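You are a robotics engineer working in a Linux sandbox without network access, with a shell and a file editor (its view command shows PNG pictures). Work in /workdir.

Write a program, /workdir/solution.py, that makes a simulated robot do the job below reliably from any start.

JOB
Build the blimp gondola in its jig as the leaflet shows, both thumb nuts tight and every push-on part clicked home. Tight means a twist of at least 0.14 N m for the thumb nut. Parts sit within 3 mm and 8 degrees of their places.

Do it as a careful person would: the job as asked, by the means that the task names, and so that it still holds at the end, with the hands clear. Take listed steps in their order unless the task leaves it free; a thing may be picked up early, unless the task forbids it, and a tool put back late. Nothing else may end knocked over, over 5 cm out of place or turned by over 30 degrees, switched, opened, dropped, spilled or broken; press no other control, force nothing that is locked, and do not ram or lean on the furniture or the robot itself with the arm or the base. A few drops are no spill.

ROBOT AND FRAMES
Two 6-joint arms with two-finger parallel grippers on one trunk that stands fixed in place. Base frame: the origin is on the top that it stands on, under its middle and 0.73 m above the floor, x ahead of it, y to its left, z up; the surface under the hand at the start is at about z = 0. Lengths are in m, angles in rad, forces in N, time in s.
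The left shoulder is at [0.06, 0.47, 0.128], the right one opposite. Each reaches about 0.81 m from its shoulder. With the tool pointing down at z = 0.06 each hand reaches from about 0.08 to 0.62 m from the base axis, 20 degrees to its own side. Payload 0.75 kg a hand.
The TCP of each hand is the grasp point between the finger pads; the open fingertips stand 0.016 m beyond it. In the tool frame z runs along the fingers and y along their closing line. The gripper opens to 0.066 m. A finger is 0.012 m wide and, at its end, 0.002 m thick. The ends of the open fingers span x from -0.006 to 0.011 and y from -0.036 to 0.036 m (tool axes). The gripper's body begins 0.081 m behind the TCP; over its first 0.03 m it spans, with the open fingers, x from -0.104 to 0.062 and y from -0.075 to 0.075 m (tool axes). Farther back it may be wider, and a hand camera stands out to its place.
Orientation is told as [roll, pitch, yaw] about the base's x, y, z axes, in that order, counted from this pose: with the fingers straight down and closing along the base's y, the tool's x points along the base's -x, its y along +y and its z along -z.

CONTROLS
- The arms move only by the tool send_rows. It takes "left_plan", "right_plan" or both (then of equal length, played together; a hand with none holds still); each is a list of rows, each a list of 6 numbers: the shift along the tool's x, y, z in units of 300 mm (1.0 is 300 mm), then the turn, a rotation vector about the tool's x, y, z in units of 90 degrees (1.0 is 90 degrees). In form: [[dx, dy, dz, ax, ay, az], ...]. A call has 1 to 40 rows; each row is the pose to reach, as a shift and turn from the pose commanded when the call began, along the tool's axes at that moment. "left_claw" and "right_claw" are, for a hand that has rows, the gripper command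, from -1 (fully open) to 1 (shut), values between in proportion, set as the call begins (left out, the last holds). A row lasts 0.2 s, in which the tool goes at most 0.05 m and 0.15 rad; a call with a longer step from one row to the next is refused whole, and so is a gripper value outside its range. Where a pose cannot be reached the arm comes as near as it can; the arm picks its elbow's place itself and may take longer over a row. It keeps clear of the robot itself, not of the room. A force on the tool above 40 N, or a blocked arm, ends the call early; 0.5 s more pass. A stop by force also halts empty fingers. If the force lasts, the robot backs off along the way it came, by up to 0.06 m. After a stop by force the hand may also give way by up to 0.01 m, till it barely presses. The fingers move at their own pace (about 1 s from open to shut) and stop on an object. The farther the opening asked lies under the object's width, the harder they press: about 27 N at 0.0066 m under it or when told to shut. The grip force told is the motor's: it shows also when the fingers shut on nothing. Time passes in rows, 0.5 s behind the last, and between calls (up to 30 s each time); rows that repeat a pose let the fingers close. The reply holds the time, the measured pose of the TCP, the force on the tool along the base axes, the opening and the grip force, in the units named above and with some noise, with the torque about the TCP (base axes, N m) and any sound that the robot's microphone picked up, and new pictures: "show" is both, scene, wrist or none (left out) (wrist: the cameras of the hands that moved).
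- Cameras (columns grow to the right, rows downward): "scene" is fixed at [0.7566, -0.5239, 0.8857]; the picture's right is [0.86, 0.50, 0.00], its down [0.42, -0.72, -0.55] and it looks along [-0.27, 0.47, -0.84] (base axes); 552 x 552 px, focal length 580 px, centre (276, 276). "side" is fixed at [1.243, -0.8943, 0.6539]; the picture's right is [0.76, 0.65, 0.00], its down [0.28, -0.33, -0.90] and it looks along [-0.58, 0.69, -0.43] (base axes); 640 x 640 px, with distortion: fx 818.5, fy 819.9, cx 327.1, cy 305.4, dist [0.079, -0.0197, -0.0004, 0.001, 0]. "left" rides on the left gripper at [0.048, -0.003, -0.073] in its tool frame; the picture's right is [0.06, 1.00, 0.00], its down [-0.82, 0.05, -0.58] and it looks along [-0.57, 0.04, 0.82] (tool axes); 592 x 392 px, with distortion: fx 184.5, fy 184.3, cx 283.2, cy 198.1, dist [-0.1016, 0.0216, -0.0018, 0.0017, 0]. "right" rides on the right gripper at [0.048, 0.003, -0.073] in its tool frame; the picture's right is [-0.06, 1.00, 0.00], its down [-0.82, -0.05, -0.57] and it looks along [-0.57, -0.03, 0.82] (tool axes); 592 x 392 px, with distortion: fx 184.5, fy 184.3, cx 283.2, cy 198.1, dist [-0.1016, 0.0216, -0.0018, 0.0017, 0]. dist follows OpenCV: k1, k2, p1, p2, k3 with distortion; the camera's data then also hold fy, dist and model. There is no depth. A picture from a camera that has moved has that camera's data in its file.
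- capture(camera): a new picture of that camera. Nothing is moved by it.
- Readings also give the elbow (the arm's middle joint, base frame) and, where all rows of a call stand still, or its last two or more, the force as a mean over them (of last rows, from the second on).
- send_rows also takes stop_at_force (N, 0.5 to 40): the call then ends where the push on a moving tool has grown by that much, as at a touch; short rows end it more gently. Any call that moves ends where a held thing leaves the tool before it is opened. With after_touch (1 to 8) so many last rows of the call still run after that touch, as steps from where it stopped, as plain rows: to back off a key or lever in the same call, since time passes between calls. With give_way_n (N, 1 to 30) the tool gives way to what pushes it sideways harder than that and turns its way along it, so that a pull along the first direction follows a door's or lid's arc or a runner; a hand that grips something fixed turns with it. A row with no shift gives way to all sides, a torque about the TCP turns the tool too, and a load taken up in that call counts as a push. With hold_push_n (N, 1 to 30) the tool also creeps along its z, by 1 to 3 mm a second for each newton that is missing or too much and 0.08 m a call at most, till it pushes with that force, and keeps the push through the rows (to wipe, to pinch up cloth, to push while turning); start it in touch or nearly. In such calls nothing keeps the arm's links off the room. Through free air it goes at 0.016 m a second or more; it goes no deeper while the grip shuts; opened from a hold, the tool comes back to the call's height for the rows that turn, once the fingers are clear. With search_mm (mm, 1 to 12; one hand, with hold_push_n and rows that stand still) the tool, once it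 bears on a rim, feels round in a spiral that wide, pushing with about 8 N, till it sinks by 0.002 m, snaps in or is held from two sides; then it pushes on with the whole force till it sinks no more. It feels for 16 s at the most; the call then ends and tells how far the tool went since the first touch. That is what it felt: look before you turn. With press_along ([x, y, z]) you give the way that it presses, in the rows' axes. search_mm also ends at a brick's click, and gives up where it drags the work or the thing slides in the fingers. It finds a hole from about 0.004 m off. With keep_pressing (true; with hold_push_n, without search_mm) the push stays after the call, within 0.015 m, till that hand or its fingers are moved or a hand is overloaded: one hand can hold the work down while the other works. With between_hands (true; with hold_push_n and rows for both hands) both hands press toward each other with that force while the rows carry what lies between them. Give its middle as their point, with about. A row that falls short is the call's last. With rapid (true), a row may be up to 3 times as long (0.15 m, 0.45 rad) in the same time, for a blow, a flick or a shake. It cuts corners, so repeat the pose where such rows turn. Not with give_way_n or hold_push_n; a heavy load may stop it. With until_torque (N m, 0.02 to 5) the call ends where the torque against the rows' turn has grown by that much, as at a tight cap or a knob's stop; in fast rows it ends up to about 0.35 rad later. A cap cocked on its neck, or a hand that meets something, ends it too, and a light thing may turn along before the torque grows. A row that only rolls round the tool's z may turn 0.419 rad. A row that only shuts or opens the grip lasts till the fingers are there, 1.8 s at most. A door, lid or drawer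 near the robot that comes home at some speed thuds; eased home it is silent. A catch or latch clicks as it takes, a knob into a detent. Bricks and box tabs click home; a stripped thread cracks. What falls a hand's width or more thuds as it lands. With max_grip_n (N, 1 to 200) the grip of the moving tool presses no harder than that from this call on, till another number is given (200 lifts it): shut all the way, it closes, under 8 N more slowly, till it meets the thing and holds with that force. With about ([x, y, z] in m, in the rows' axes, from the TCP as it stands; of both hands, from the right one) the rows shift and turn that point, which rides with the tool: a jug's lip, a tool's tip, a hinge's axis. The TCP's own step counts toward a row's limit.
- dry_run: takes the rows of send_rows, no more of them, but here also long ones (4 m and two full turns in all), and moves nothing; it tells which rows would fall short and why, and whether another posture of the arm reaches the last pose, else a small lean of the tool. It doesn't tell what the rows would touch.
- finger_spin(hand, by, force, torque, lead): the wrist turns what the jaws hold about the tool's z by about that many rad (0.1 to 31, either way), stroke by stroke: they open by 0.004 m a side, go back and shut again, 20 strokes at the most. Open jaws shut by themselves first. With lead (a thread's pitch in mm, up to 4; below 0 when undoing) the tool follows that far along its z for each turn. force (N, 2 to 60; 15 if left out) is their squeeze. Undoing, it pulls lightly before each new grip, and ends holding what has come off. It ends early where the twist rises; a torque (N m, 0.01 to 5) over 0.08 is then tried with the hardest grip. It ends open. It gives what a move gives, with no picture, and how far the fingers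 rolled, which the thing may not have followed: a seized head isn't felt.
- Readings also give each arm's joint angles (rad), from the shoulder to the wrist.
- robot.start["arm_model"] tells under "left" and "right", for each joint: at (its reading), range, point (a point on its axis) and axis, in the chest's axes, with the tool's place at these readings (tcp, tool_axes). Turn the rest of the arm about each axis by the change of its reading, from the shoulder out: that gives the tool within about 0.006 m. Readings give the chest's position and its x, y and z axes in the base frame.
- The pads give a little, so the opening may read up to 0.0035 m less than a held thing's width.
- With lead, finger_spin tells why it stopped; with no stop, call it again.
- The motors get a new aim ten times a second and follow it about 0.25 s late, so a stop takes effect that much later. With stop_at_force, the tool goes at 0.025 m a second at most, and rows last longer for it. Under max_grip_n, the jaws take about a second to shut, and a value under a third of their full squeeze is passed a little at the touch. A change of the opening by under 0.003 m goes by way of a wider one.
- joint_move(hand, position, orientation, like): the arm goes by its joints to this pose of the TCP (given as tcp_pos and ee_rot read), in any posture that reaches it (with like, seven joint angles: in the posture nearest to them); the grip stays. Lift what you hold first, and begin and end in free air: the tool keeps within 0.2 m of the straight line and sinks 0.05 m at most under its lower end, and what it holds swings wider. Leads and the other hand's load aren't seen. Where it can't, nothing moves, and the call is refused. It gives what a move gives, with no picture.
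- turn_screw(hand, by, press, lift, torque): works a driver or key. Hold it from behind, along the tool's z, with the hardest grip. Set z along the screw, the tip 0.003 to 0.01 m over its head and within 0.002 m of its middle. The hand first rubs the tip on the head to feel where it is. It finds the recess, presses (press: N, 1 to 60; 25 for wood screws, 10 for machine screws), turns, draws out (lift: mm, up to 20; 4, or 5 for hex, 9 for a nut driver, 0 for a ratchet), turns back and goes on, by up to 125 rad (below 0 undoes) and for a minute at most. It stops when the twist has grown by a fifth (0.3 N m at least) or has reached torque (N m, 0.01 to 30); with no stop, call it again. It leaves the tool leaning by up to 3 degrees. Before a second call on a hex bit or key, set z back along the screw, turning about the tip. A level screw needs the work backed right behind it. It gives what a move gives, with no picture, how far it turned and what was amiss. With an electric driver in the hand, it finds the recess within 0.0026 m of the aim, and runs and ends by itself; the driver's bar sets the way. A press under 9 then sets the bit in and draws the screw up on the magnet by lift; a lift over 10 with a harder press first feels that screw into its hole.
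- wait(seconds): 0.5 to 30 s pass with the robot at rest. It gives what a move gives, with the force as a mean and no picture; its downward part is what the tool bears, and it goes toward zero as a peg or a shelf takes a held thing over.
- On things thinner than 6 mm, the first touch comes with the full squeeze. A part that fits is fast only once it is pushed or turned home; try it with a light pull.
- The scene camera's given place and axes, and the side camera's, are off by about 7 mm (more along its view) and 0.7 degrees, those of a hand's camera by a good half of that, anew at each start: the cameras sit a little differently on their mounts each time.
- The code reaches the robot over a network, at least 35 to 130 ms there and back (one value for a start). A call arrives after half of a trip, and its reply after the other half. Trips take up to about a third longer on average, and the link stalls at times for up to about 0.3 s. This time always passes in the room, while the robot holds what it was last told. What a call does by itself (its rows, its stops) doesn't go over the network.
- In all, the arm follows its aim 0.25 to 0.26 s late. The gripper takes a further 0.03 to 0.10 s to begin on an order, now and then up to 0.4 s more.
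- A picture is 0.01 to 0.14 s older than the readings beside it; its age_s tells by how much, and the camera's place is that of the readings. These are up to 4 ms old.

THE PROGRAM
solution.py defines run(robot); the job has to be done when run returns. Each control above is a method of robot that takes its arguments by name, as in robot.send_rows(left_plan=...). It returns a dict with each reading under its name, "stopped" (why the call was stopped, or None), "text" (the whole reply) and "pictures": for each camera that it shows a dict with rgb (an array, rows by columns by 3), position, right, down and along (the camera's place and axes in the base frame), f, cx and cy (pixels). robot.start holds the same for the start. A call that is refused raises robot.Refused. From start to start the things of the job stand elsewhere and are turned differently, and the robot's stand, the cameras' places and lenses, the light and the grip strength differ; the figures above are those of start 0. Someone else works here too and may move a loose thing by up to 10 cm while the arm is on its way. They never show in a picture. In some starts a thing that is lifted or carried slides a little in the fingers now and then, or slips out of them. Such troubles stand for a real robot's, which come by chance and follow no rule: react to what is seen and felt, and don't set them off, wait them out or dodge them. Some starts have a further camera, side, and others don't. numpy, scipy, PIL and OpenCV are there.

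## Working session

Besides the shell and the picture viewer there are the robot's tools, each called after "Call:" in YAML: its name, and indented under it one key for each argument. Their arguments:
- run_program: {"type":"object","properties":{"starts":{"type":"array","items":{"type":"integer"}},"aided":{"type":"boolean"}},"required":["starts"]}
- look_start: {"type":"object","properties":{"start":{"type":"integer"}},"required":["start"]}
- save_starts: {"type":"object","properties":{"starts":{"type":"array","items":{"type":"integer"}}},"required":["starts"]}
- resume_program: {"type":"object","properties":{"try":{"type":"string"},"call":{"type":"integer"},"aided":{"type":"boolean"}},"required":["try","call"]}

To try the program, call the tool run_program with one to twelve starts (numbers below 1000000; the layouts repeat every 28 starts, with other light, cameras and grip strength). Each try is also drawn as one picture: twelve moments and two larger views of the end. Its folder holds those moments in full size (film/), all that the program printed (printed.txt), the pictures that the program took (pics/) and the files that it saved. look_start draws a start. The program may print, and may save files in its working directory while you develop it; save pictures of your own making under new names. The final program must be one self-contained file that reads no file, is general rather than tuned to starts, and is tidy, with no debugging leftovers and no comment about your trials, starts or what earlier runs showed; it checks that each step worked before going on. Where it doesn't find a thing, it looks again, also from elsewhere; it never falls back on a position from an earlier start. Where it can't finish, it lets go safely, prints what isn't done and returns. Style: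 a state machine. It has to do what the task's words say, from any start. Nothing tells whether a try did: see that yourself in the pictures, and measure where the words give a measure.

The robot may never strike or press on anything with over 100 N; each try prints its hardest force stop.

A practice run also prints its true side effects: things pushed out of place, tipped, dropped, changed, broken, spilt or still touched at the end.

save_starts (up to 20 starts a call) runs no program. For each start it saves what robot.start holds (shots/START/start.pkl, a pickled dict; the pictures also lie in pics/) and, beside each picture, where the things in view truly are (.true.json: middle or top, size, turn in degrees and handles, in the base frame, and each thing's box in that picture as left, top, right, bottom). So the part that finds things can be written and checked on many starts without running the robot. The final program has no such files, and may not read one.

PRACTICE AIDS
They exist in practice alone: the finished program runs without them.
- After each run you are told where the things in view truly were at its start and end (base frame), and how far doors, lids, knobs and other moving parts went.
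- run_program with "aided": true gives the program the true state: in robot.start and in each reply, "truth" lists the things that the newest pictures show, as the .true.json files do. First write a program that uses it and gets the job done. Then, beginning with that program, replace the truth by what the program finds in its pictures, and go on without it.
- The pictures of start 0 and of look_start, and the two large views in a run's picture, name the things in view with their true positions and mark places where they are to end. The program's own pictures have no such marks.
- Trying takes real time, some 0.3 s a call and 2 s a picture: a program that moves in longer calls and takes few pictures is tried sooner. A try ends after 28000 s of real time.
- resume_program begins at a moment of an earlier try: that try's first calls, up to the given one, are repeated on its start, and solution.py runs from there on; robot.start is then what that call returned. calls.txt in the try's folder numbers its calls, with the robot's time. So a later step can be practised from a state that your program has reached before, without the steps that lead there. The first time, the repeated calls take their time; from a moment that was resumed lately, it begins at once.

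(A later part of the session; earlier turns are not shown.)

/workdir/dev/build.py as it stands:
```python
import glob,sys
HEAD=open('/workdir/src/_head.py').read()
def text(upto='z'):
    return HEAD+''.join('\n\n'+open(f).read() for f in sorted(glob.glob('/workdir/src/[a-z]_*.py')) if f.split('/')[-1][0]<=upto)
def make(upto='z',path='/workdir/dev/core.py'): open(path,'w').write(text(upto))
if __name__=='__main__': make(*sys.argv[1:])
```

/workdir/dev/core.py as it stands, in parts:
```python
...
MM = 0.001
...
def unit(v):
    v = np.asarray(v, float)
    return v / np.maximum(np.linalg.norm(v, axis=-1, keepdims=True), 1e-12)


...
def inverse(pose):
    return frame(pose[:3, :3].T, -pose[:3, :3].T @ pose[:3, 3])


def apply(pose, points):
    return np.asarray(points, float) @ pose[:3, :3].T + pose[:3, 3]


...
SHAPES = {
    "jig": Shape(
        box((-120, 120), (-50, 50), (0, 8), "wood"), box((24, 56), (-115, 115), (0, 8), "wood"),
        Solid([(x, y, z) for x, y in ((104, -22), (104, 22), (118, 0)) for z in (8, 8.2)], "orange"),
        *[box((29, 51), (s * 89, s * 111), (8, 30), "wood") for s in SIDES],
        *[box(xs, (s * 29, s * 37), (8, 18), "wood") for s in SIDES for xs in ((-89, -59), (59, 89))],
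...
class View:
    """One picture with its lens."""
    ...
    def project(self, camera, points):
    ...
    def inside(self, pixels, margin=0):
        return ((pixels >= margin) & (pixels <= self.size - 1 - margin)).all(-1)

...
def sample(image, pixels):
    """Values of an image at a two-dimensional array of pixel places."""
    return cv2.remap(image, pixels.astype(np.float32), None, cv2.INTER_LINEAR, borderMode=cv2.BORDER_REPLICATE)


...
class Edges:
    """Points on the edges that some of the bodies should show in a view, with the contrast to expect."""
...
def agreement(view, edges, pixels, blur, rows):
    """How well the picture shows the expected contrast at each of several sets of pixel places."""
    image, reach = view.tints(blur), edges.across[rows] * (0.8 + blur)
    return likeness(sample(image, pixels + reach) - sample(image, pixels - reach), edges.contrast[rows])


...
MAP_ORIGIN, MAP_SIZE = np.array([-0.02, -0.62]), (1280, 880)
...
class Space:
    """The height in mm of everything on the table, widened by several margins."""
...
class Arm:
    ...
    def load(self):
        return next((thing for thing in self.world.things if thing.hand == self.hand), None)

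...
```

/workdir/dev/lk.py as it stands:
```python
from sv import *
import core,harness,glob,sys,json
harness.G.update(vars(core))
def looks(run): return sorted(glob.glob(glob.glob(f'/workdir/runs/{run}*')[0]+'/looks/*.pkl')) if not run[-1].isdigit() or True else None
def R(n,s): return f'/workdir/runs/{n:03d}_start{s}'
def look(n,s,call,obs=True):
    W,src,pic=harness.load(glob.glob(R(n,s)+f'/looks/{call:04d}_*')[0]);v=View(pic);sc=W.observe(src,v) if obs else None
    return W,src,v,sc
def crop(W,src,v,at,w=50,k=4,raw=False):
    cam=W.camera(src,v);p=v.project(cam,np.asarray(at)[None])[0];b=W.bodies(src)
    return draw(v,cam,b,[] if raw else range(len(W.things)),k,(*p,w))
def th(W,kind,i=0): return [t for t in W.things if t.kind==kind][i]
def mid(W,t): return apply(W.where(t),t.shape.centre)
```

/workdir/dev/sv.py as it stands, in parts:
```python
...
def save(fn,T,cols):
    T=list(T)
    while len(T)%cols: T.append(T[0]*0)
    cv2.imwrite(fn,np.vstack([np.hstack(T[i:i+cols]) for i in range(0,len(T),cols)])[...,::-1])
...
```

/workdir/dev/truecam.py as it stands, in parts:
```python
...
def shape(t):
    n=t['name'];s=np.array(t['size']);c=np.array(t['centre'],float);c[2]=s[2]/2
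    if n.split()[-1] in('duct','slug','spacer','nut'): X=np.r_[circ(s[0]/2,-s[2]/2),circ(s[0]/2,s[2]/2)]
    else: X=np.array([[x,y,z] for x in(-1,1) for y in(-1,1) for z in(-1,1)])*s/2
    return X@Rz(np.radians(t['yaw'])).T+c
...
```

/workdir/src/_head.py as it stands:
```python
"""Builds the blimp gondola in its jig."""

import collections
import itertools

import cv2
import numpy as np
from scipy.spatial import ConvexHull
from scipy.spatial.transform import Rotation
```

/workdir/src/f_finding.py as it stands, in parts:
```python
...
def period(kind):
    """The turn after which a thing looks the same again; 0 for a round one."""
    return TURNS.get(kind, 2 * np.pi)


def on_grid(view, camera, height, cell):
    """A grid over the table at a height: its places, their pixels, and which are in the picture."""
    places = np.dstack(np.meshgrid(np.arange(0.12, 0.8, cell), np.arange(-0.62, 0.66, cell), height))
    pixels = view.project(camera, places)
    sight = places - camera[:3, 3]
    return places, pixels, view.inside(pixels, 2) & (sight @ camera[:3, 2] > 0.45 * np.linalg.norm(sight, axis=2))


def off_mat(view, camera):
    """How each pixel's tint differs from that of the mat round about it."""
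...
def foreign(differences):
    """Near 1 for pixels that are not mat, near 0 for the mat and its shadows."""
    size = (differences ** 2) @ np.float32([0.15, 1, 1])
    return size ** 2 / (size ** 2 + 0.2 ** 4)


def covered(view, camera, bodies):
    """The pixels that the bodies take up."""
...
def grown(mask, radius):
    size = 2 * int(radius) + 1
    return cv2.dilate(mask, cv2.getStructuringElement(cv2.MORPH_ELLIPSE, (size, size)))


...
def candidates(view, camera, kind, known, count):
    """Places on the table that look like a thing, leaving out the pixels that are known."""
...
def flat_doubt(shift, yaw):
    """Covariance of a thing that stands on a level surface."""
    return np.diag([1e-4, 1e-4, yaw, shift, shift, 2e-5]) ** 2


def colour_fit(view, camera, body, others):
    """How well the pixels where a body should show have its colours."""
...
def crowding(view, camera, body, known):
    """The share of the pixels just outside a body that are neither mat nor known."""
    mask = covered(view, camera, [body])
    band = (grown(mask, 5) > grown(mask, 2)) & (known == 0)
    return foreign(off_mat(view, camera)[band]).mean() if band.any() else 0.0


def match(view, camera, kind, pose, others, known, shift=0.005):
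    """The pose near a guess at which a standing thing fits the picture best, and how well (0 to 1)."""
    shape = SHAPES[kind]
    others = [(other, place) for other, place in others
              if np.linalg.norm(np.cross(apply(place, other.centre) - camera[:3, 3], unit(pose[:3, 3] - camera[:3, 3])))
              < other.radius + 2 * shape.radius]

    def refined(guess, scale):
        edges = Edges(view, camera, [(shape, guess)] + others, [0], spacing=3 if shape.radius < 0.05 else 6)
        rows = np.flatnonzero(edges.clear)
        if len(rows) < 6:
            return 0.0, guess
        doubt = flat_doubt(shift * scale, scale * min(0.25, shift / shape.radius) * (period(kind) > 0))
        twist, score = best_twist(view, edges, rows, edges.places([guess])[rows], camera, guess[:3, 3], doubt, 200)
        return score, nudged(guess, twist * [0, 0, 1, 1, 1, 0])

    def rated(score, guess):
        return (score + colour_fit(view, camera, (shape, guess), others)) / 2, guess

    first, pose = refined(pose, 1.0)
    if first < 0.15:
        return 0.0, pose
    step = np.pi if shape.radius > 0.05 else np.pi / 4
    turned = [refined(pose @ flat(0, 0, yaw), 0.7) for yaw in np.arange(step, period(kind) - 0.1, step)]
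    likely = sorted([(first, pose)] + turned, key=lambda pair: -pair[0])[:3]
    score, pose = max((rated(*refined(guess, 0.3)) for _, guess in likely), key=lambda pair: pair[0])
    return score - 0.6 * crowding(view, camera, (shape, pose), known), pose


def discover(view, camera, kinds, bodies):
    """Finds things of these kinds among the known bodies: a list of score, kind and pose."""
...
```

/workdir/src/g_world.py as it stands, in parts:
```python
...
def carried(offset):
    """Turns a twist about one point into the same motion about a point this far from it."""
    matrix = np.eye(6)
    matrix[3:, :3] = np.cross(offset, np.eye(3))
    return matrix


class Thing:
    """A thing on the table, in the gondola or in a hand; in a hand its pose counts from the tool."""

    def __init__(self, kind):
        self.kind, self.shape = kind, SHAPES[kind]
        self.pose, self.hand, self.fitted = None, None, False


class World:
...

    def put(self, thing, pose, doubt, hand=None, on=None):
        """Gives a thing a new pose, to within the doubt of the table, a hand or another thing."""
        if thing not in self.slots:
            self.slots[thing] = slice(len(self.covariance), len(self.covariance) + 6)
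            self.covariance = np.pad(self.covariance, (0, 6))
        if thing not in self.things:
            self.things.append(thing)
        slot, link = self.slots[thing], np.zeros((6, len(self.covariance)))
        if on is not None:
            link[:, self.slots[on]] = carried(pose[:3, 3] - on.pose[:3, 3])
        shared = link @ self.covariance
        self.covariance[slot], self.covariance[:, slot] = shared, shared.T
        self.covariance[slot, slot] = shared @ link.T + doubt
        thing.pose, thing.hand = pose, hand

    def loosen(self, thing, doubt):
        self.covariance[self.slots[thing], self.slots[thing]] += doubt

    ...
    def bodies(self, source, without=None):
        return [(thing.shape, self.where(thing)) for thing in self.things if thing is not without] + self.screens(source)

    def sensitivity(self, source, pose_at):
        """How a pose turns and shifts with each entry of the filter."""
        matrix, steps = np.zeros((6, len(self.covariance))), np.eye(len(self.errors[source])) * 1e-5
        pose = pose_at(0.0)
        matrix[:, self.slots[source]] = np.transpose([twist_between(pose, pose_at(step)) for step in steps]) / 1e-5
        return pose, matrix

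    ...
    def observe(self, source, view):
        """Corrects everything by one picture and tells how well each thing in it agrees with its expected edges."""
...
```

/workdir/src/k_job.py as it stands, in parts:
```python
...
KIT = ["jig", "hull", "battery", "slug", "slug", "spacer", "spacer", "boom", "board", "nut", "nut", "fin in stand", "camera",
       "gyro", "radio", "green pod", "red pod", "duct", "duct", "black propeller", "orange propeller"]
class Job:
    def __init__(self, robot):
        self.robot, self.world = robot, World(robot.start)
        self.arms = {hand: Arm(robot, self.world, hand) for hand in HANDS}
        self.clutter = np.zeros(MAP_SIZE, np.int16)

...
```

View /workdir/dev/v/a.png

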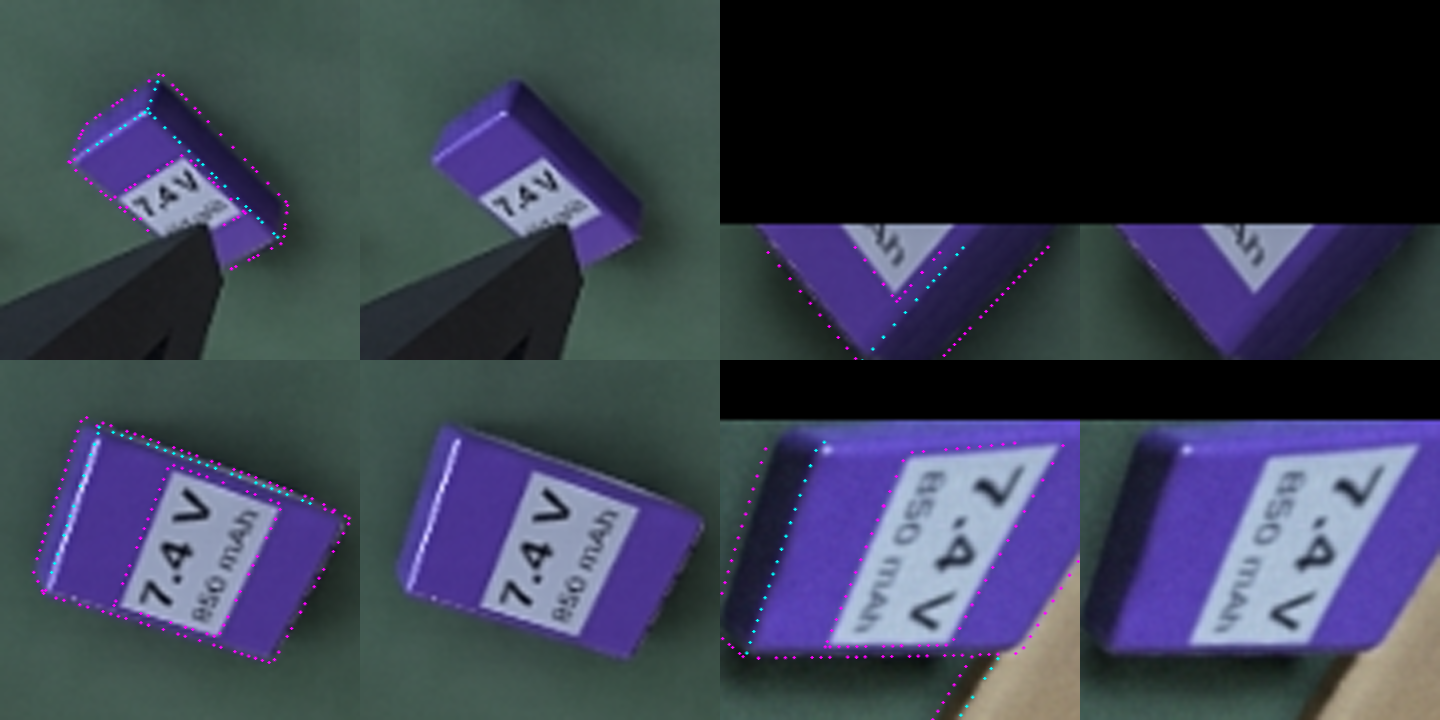

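```bash
cd /workdir/dev; python3 - <<'E'
import json,collections
D=collections.defaultdict(collections.Counter)
for s in range(28):
    for t in json.load(open(f'../shots/{s}/pics/000_scene.true.json'))['things']: D[t['name']][str(t['size'])]+=1
for k,v in D.items(): print(k,dict(v))
print(t)
E
cat ba.py | head -70
```

```text
gondola hull {'[0.056, 0.222, 0.057]': 28}
flight battery {'[0.034, 0.062, 0.02]': 28}
propeller duct {'[0.058, 0.058, 0.027]': 56}
ballast slug {'[0.014, 0.014, 0.03]': 56}
board spacer {'[0.014, 0.014, 0.016]': 56}
control board {'[0.05, 0.108, 0.01]': 28}
motor boom {'[0.224, 0.024, 0.022]': 28}
motor pod {'[0.024, 0.024, 0.041]': 56}
blimp propeller {'[0.047, 0.014, 0.022]': 56}
thumb nut {'[0.022, 0.022, 0.012]': 56}
{'name': 'thumb nut', 'centre': [0.543, -0.199, 0.006], 'size': [0.022, 0.022, 0.012], 'yaw': 43.0, 'tilt': 0, 'foot_top_z': [0.0, 0.012], 'box': [230, 344, 242, 357]}
from sv import *
import core,sys,scipy.sparse as sp
O,C=pickle.load(open('ba.pkl','rb'));V=survey()
if len(sys.argv)>2: core.GAMMA=float(sys.argv[2])
if len(sys.argv)>3: core.PIXEL_SHIFT=float(sys.argv[3])
try: O=[o for o in O if o[0] in SHAPES]
except: pass
# plane parameters
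names=sorted(set(n for n,P in O));par=[];SJ={}
for n in names:
    sh=SHAPES[n];rows=[];cols=[];vals=[];k0=0;D=np.zeros((len(sh.points),2,3));I=np.zeros((len(sh.points),2),int)
    for si,s in enumerate(sh.solids):
        for ci,b in enumerate([s]+s.cuts):
            rnd=len(b.normals)>20;ids={}
            ax=np.argmax(np.abs(b.normals).max(0)>0.9999) if False else (0 if n=='camera' else 2)
            for e in b.edges:
                N=np.array([e[6:9],e[9:12]]);D[k0]=np.linalg.pinv(N,rcond=1e-3).T
                for j in(0,1):
                    nn=N[j]
                    if rnd and abs(nn[ax])<0.999: key=('r',round(nn[ax],1));val=np.linalg.norm(np.delete(e[:3]-b.centre,ax))
                    else: key=tuple(np.round(nn,2)+0.);val=nn@e[:3]
                    if key not in ids: ids[key]=len(par);par.append((n,si,ci,key,val,s.colour))
                    I[k0,j]=ids[key]
                k0+=1
    SJ[n]=(I,D)
NP=len(par);NO=len(O);dp=np.zeros(NP);N=NP+3*NO+6*len(V)
ref=np.array([P for n,P in O]);views=[View(d['pic']) for d in V]
for it,reach in enumerate(eval(sys.argv[1])):
    Js=[];offs=[];qs=[]
    for k,(d,v) in enumerate(zip(V,views)):
        cam=C[d['i']];B=[(SHAPES[n],P) for n,P in O];e=Edges(v,cam,B+fingers(d,cam,v),range(NO))
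        I=np.array([SJ[O[b][0]][0][m] for b,m in zip(e.body,e.number)]);D=np.array([SJ[O[b][0]][1][m] for b,m in zip(e.body,e.number)])
        e.local=e.local+np.einsum('nj,nji->ni',dp[I],D);Ps=np.array([P for n,P in O]);X=e.places(Ps)
        px,G=rows6(v,cam,X,e.across,cam[:3,3]);a=G[:,3:];off,q=find_edges(v,e,px,reach)
        al=np.einsum('ni,nij->nj',a,Ps[e.body,:3,:3]);gp=np.einsum('nji,ni->nj',D,al)
        go=np.c_[a[:,:2],np.cross(X-Ps[e.body,:3,3],a)[:,2]]
        col=np.c_[I,NP+3*e.body[:,None]+np.arange(3),np.tile(NP+3*NO+6*k+np.arange(6),(len(e),1))]
        Js.append(sp.csr_matrix((np.c_[gp,go,-G].ravel(),(np.repeat(np.arange(len(e)),11),col.ravel())),shape=(len(e),N)));offs.append(off);qs.append(q*(np.linalg.norm(X-cam[:3,3],axis=1)<0.25)*.8+.2*q)
    J=sp.vstack(Js).tocsr();off=np.concatenate(offs);q=np.concatenate(qs)
    pri=np.r_[np.full(NP,1/.0005**2),np.tile([1/.002**2,1/.002**2,1/.1**2],NO),np.tile([1/.05**2]*3+[1/.005**2]*3,len(V))]
    for j,p in enumerate(par):
        if p[3]==(0,0,-1) and abs(p[4])<1e-6 and p[2]==0: pri[j]=1/.00002**2
    mu=np.zeros(N);mu[:NP]=-dp
    for j,(n,P) in enumerate(O):
        if j<16 and n in('slug','spacer','nut','duct','red pod','green pod','battery'):
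            pri[NP+3*j:NP+3*j+2]=1/.00003**2;mu[NP+3*j:NP+3*j+2]=np.round(ref[j][:2,3],3)-P[:2,3]
    x=np.zeros(N)
    for sc in(reach/2,reach/3,.6,.5):
        r=off-J@x;w=q/(1+(r/sc)**2)**2;H=(J.T@sp.diags(w)@J).toarray();x=np.linalg.solve(H+np.diag(pri),J.T@(w*off)+pri*mu)
    dp+=x[:NP]
    for j in range(NO): a=x[NP+3*j:NP+3*j+3];O[j][1]=nudged(O[j][1],np.array([0,0,a[2],a[0],a[1],0]))
    for k,d in enumerate(V): C[d['i']]=nudged(C[d['i']],x[NP+3*NO+6*k:NP+3*NO+6*k+6])
    print('it',it,len(w),round(w.mean(),4),np.sqrt((w*r*r).sum()/w.sum()))
pickle.dump((O,C),open('ba.pkl','wb'))
if len(sys.argv)>4: sys.exit()
last=None
for j,(n,si,ci,key,val,col) in enumerate(par):
    if H[j,j]<1/.0003**2: continue
    if (n,si,ci)!=last: print('\n' if last and last[0]!=n else '|',n if not last or last[0]!=n else '',f'{si}.{ci}',end=' ');last=(n,si,ci)
    if key[0]=='r': nm='r' if key[1]==0 else f'r{key[1]}';sg=1
    elif np.abs(key).max()>.999: a=np.argmax(np.abs(key));nm='xyz'[a];sg=key[a]
    else: nm=str([float(k) for k in key]);sg=1
    print(f'{nm}{sg*val*1000:.3g}>{sg*(val+dp[j])*1000:.1f}',end=' ')
```

```bash
cd /workdir; git init -q . 2>/dev/null; printf 'runs\nshots\npics\nstart0\n*.pkl\ndev/v\n__pycache__\n' > .gitignore; mv src/k_job.py src/m_job.py
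python3 - <<'E'
import re
p='/workdir/src/_head.py';s=open(p).read().replace("import collections\n","import collections\nimport copy\n");open(p,'w').write(s)
p='/workdir/src/g_world.py';s=open(p).read()
s=s.replace('''    def loosen(self''','''    def spot(self, thing, pose, source, view):
        """Puts a thing on the table where a camera saw it, so that it shares that camera's error."""
        camera, of_camera = self.sensitivity(source, lambda change: self.camera(source, view, change))
        sight, turns = pose[:3, 3] - camera[:3, 3], period(thing.kind) > 0
        level = np.diag([0.0, 0, turns, 1, 1, 1])
        level[3:, 5] -= sight / sight[2]
        self.put(thing, pose, flat_doubt(0.003, 0.06 * turns), link=level @ carried(sight) @ of_camera)

    def loosen(self''')
s=s.replace('''    def put(self, thing, pose, doubt, hand=None, on=None):
        """Gives a thing a new pose, to within the doubt of the table, a hand or another thing."""
        if thing not in self.slots:
            self.slots[thing] = slice(len(self.covariance), len(self.covariance) + 6)
            self.covariance = np.pad(self.covariance, (0, 6))
        if thing not in self.things:
            self.things.append(thing)
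        slot, link = self.slots[thing], np.zeros((6, len(self.covariance)))
        if on is not None:
            link[:, self.slots[on]] = carried(pose[:3, 3] - on.pose[:3, 3])
        shared = link @ self.covariance
        self.covariance[slot], self.covariance[:, slot] = shared, shared.T
        self.covariance[slot, slot] = shared @ link.T + doubt
        thing.pose, thing.hand = pose, hand
''','''    def put(self, thing, pose, doubt, hand=None, link=np.zeros((6, 0))):
        """Gives a thing a new pose; the link tells how it moves with the other entries of the filter."""
        if thing not in self.slots:
            self.slots[thing] = slice(len(self.covariance), len(self.covariance) + 6)
            self.covariance = np.pad(self.covariance, (0, 6))
        if thing not in self.things:
            self.things.append(thing)
        slot, link = self.slots[thing], np.pad(link, ((0, 0), (0, len(self.covariance) - link.shape[1])))
        shared = link @ self.covariance
        self.covariance[slot], self.covariance[:, slot] = shared, shared.T
        self.covariance[slot, slot] = shared @ link.T + doubt
        thing.pose, thing.hand = pose, hand

    def put_on(self, thing, pose, doubt, base):
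        link = np.zeros((6, len(self.covariance)))
        link[:, self.slots[base]] = carried(pose[:3, 3] - base.pose[:3, 3])
        self.put(thing, pose, doubt, link=link)

    def forget(self, thing):
        slot = self.slots.pop(thing)
        self.things.remove(thing)
        self.covariance = np.delete(np.delete(self.covariance, slot, 0), slot, 1)
        self.slots = {key: rows if rows.start < slot.start else slice(rows.start - 6, rows.stop - 6)
                      for key, rows in self.slots.items()}

    def at(self, reading):
        """The world as it is known now, with the arms as they stood at an earlier reading."""
        earlier = copy.copy(self)
        earlier.reading = reading
        return earlier
''')
open(p,'w').write(s)
E
cat > src/k_stock.py <<'E'
Shot = collections.namedtuple("Shot", "source picture reading")
GRID_CELL = 0.004


def sights(world, shots):
    """For each shot the world at that time, the view, and the camera's pose as it is known now."""
    for shot in shots:
        earlier, view = world.at(shot.reading), View(shot.picture)
        yield earlier, shot.source, view, earlier.camera(shot.source, view)


def ratings(world, shots, things):
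    """How well each of these things fits the pictures that show it best; None where none shows it."""
    votes = [[] for _ in things]
    for earlier, source, view, camera in sights(world, shots):
        known = grown(covered(view, camera, earlier.bodies(source)), 1)
        for thing, tally in zip(things, votes):
            middle = apply(thing.pose, thing.shape.centre)
            scale = view.focal[0] / np.linalg.norm(middle - camera[:3, 3])
            if scale > 450 and view.inside(view.project(camera, middle), 8):
                body, others = (thing.shape, thing.pose), in_line(camera, thing.shape, thing.pose, earlier.bodies(source, thing))
                edges = Edges(view, camera, [body] + others, [0], spacing=3)
                rows = np.flatnonzero(edges.clear)
                if len(rows) >= 8:
                    shifts = np.array(list(itertools.product((-1, 0, 1), repeat=2)))[:, None]
                    outline = agreement(view, edges, edges.pixels[rows] + shifts, 0.6, rows).mean(1).max()
                    score = (outline + colour_fit(view, camera, body, others)) / 2 - 0.6 * crowding(view, camera, body, known)
                    tally.append((len(rows), score))
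    best = [np.array(sorted(tally, reverse=True)[:4]) for tally in votes]
    return [np.average(tally[:, 1], weights=tally[:, 0]) if len(tally) else None for tally in best]


def missing(world, kit):
    return list((collections.Counter(kit) - collections.Counter(thing.kind for thing in world.things)).elements())


def take_stock(world, shots, kit, suspects):
    """Drops the suspects that the pictures don't bear out, and looks in them for all that is missing from the kit."""
    for thing, rating in zip(suspects, ratings(world, shots, suspects)):
        if rating is not None and rating < 0.45:
            world.forget(thing)
    offers, origins = [], []
    for shot, (earlier, source, view, camera) in zip(shots, sights(world, shots) if missing(world, kit) else ()):
        for _, kind, pose in discover(view, camera, missing(world, kit), earlier.bodies(source)):
            offers.append(Thing(kind, pose))
            origins.append(shot)
    rated = [(rating or 0.0, k) for k, rating in enumerate(ratings(world, shots, offers))] if offers else []
    for rating, k in sorted(rated, reverse=True):
        thing, shot = offers[k], origins[k]
        apart = all(np.linalg.norm(other.pose[:2, 3] - thing.pose[:2, 3]) > 0.015 for other in world.things)
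        if rating > 0.3 and apart and thing.kind in missing(world, kit):
            world.put(thing, thing.pose, flat_doubt(0.003, 0.06 * (period(thing.kind) > 0)))


def chart(world, shots):
    """Maps of the mat, and of the likely height of whatever else takes up the table."""
    bare = blocked = False
    for earlier, source, view, camera in sights(world, shots):
        places, pixels, seen = on_grid(view, camera, 0.0, GRID_CELL)
        hidden = sample(grown(covered(view, camera, earlier.bodies(source)), 3), pixels) > 0
        other = sample(foreign(off_mat(view, camera)), pixels)
        seen &= np.linalg.norm(places - camera[:3, 3], axis=2) < view.focal[0] / 420
        bare, blocked = bare | (seen & ~hidden & (other < 0.3)), blocked | (seen & ~hidden & (other > 0.6))
    clutter = cv2.morphologyEx(np.uint8(blocked & ~bare), cv2.MORPH_OPEN, np.ones((3, 3)))
    heights = np.minimum(cv2.distanceTransform(clutter, cv2.DIST_L2, 3) * 3 * GRID_CELL, 0.06) / MM
    x, y = (places[0, 0, :2] - MAP_ORIGIN) / MM
    return [cv2.warpAffine(grid, np.array([[GRID_CELL / MM, 0, x], [0, GRID_CELL / MM, y]]), MAP_SIZE[::-1]).astype(kind)
            for grid, kind in ((np.uint8(bare), bool), (heights, np.int16))]
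E
python3 - <<'E'
p='/workdir/src/f_finding.py';s=open(p).read()
s=s.replace('''    others = [(other, place) for other, place in others
              if np.linalg.norm(np.cross(apply(place, other.centre) - camera[:3, 3], unit(pose[:3, 3] - camera[:3, 3])))
              < other.radius + 2 * shape.radius]
''','''    others = in_line(camera, shape, pose, others)
''').replace('''def match(''','''def in_line(camera, shape, pose, bodies):
    """The bodies that may show before or behind a thing."""
    sight = unit(pose[:3, 3] - camera[:3, 3])
    return [(other, place) for other, place in bodies
            if np.linalg.norm(np.cross(apply(place, other.centre) - camera[:3, 3], sight)) < other.radius + 2 * shape.radius]


def match(''');open(p,'w').write(s)
p='/workdir/src/g_world.py';s=open(p).read()
s=s.replace('''    def __init__(self, kind):
        self.kind, self.shape = kind, SHAPES[kind]
        self.pose, self.hand, self.fitted = None, None, False''','''    def __init__(self, kind, pose=None):
        self.kind, self.shape = kind, SHAPES[kind]
        self.pose, self.hand, self.fitted = pose, None, False''');open(p,'w').write(s)
E
cd dev; python3 build.py; cat > ts.py <<'E'
from lk import *
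import time
n=int(sys.argv[1]);T=[]
for s in map(int,sys.argv[2:]):
    shots=[]
    for f in sorted(glob.glob(R(n,s)+'/looks/*.pkl'))[:13]:
        W,src,pic=harness.load(f);shots.append(Shot(src,pic,W.reading))
    W.observe(src,View(pic));t0=time.time();old=list(W.things)
    r=ratings(W,shots,W.things);print(s,' '.join(f'{t.kind[:6]}:{x if x is None else round(float(x),2)}' for x,t in sorted(zip(r,W.things),key=lambda p:p[0] or 0)),round(time.time()-t0,1))
    take_stock(W,shots,KIT,list(W.things));new=[t for t in W.things if t not in old]
    print('   new',[(t.kind,(t.pose[:2,3]*1e3).round(),round(float(x),2)) for t,x in zip(new,ratings(W,shots,new))],'missing',missing(W,KIT),round(time.time()-t0,1))
    mat,cl=chart(W,shots);sp=Space([(t.shape,t.pose) for t in W.things],W.leaflet,cl)
    T.append(cv2.resize(np.dstack([np.clip(cl*4,0,255),mat*100,np.clip(sp.heights*6,0,255)]).astype(np.uint8),None,fx=.45,fy=.45))
save(f'v/a{sys.argv[2]}.png',T,3)
E
export OMP_NUM_THREADS=1 OPENBLAS_NUM_THREADS=1; python3 ts.py 10 0 1 2 > o1.txt & python3 ts.py 10 5 7 21 > o2.txt; wait; cat o1.txt o2.txt
```

```text
0 boom:0.54 green :0.64 duct:0.66 spacer:0.68 board:0.74 spacer:0.75 camera:0.76 red po:0.76 radio:0.77 batter:0.78 slug:0.8 gyro:0.8 hull:0.8 nut:0.81 fin in:0.81 jig:0.81 orange:0.82 duct:0.83 slug:0.84 nut:0.86 1.6
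   new [('black propeller', array([446., 179.]), 0.68)] missing [] 11.5
1 black :None fin in:0.24 green :0.63 boom:0.67 board:0.68 slug:0.74 orange:0.74 camera:0.76 slug:0.77 batter:0.77 hull:0.78 radio:0.78 nut:0.79 red po:0.79 gyro:0.8 nut:0.81 jig:0.81 duct:0.82 duct:0.84 1.3
   new [('fin in stand', array([372., 396.]), 0.85), ('spacer', array([652., 566.]), 0.73), ('spacer', array([ 572., -333.]), 0.69)] missing [] 9.9
2 camera:-0.02 black :None spacer:0.38 batter:0.64 green :0.65 spacer:0.67 board:0.7 boom:0.71 orange:0.74 slug:0.76 slug:0.76 radio:0.77 nut:0.77 nut:0.78 red po:0.79 hull:0.79 fin in:0.8 jig:0.81 duct:0.82 duct:0.83 1.7
   new [('gyro', array([318., 377.]), 0.8), ('camera', array([612., 336.]), 0.77), ('spacer', array([ 529., -176.]), 0.71)] missing [] 20.5
5 fin in:0.45 camera:0.5 spacer:0.6 boom:0.64 green :0.67 board:0.67 spacer:0.71 radio:0.72 red po:0.75 duct:0.76 slug:0.76 batter:0.76 orange:0.77 duct:0.77 slug:0.79 jig:0.8 nut:0.8 hull:0.81 nut:0.86 1.1
   new [('fin in stand', array([448., 238.]), 0.78), ('black propeller', array([642., 415.]), 0.66)] missing ['gyro'] 18.5
7 black :None orange:0.29 camera:0.58 fin in:0.61 boom:0.63 board:0.66 nut:0.66 batter:0.68 green :0.69 red po:0.73 slug:0.75 spacer:0.75 slug:0.75 duct:0.77 radio:0.78 jig:0.78 duct:0.78 hull:0.79 gyro:0.81 nut:0.85 1.5
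   new [('orange propeller', array([634., 394.]), 0.81), ('spacer', array([ 436., -275.]), 0.63)] missing [] 12.0
21 board:0.47 boom:0.68 red po:0.69 green :0.71 hull:0.72 spacer:0.75 slug:0.76 slug:0.76 camera:0.76 radio:0.77 batter:0.78 jig:0.79 duct:0.8 nut:0.8 duct:0.8 fin in:0.81 orange:0.81 gyro:0.82 nut:0.87 1.4
   new [('black propeller', array([557., 126.]), 0.7), ('spacer', array([ 350., -386.]), 0.61)] missing [] 14.3
```

View /workdir/dev/v/a0.png

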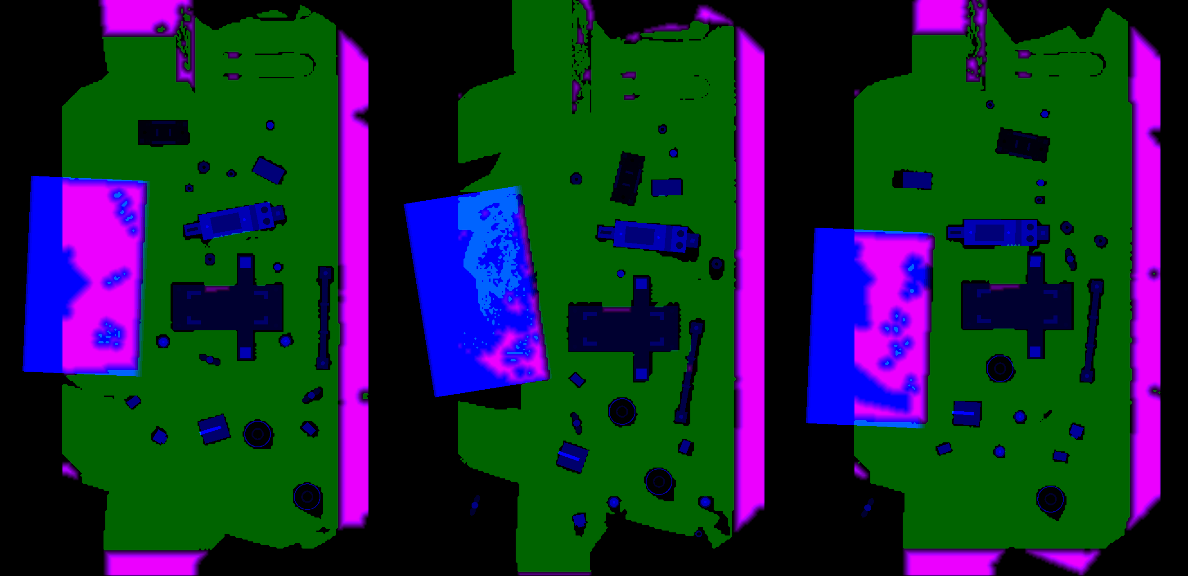

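```bash
cd /workdir; python3 - <<'E'
p='/workdir/src/_head.py';s=open(p).read().replace("from scipy.spatial import","from scipy.optimize import linear_sum_assignment\nfrom scipy.spatial import");open(p,'w').write(s)
p='/workdir/src/k_stock.py';s=open(p).read()
a=s.index('def take_stock');b=s.index('def chart')
s=s[:a]+'''def assign(world, kit, offers, scores):
    """Gives each missing kind one of the places offered, so that all together fit best."""
    kinds, places = missing(world, kit), []
    table = np.zeros((len(kinds), len(offers)))
    chosen = {}
    for offer, score in sorted(zip(offers, scores), key=lambda pair: -(pair[1] or 0)):
        spot = offer.pose[:2, 3]
        if (score or 0) > 0.3 and all(np.linalg.norm(thing.pose[:2, 3] - spot) > 0.015 for thing in world.things):
            near = [k for k, place in enumerate(places) if np.linalg.norm(place - spot) < 0.018]
            places += [] if near else [spot]
            column = near[0] if near else len(places) - 1
            for row in np.flatnonzero([kind == offer.kind for kind in kinds]):
                table[row, column] = table[row, column] or score
                chosen.setdefault((row, column), offer)
    for cell in zip(*linear_sum_assignment(table ** 2, maximize=True)):
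        if cell in chosen:
            thing = chosen[cell]
            world.put(thing, thing.pose, flat_doubt(0.002, 0.05 * (period(thing.kind) > 0)))


def take_stock(world, shots, kit, suspects):
    """Looks in the pictures for what is missing from the kit, and for better places for doubtful things."""
    doubtful = [thing for thing, rating in zip(suspects, ratings(world, shots, suspects))
                if (rating or 0) < 0.62 or thing.kind in LOOKALIKES]
    for thing in doubtful:
        world.forget(thing)
    for large in (True, False):
        kinds = [kind for kind in missing(world, kit) if (SHAPES[kind].radius > 0.04) == large]
        offers = [thing for thing in doubtful if thing.kind in kinds]
        for earlier, source, view, camera in sights(world, shots if kinds else ()):
            bodies = earlier.bodies(source)
            known = grown(covered(view, camera, bodies), 1)
            for kind in sorted(set(kinds)):
                for guess in candidates(view, camera, kind, known, kinds.count(kind) + 2):
                    if sum(np.linalg.norm(offer.pose[:2, 3] - guess[:2, 3]) < 0.012 for offer in offers if offer.kind == kind) < 4:
                        score, pose = match(view, camera, kind, guess, bodies, known)
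                        offers += [Thing(kind, pose)] if score > 0.35 else []
        if offers:
            assign(world, kit, offers, ratings(world, shots, offers))


'''+s[b:]
s=s.replace("GRID_CELL = 0.004\n",'GRID_CELL = 0.004\nLOOKALIKES = ("spacer", "black propeller")\n').replace("scale > 450 and","scale > 380 and")
s=s.replace('''    clutter = cv2.morph''','''    for thing in world.things:
        blocked &= np.linalg.norm(np.maximum(np.abs(apply(inverse(thing.pose), places) - thing.shape.centre)
                                             - (thing.shape.high - thing.shape.low) / 2, 0)[..., :2], axis=2) > 0.01
    clutter = cv2.morph''')
open(p,'w').write(s)
p='/workdir/src/f_finding.py';s=open(p).read()
s=s.replace("np.arange(0.12, 0.8, cell)","np.arange(0.18, 0.8, cell)")
s=s.replace('''    return places, pixels, view.inside(pixels, 2) & (sight @ camera[:3, 2] > 0.45 * np.linalg.norm(sight, axis=2))''','''    far = np.linalg.norm(sight, axis=2)
    return places, pixels, view.inside(pixels, 2) & (sight @ camera[:3, 2] > 0.45 * far) & (far < view.focal[0] / 380)''')
open(p,'w').write(s)
p='/workdir/src/k_stock.py';s=open(p).read().replace("        seen &= np.linalg.norm(places - camera[:3, 3], axis=2) < view.focal[0] / 420\n","");open(p,'w').write(s)
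E
cd dev; python3 build.py; sed -i 's/new=\[t for t in W.things if t not in old\]/new=[t for t in W.things if t not in old or t.kind in LOOKALIKES]/; s/t.kind,(t.pose/t.kind[:6],(t.pose/' ts.py
export OMP_NUM_THREADS=1 OPENBLAS_NUM_THREADS=1; python3 ts.py 10 0 1 2 > o1.txt & python3 ts.py 10 5 7 21 > o2.txt; wait; grep new o1.txt o2.txt | sed 's/array//g'
```

```text
o1.txt:   new [('spacer', ([ 493., -233.]), 0.75), ('spacer', ([ 399., -202.]), 0.69), ('black ', ([446., 179.]), 0.68)] missing [] 15.4
o1.txt:   new [('fin in', ([372., 396.]), 0.82), ('spacer', ([652.,  -1.]), 0.67), ('spacer', ([ 572., -333.]), 0.7), ('black ', ([633., 175.]), 0.67)] missing [] 12.4
o1.txt:   new [('spacer', ([ 420., -388.]), 0.67), ('spacer', ([ 529., -176.]), 0.71), ('camera', ([612., 336.]), 0.77), ('gyro', ([318., 377.]), 0.79), ('black ', ([542., 303.]), 0.73)] missing [] 17.4
o2.txt:   new [('fin in', ([448., 238.]), 0.79), ('spacer', ([ 565., -318.]), 0.71), ('spacer', ([ 425., -238.]), 0.58), ('camera', ([401., 312.]), 0.66), ('gyro', ([392., 536.]), 0.76), ('black ', ([642., 415.]), 0.66)] missing [] 19.9
o2.txt:   new [('fin in', ([480., 269.]), 0.83), ('spacer', ([ 689., -125.]), 0.75), ('spacer', ([ 436., -275.]), 0.63), ('camera', ([555., 334.]), 0.75), ('black ', ([401., 174.]), 0.71), ('orange', ([635., 394.]), 0.81)] missing [] 19.9
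o2.txt:   new [('spacer', ([ 562., -217.]), 0.72), ('spacer', ([ 350., -386.]), 0.6), ('black ', ([557., 125.]), 0.7)] missing [] 13.2
```

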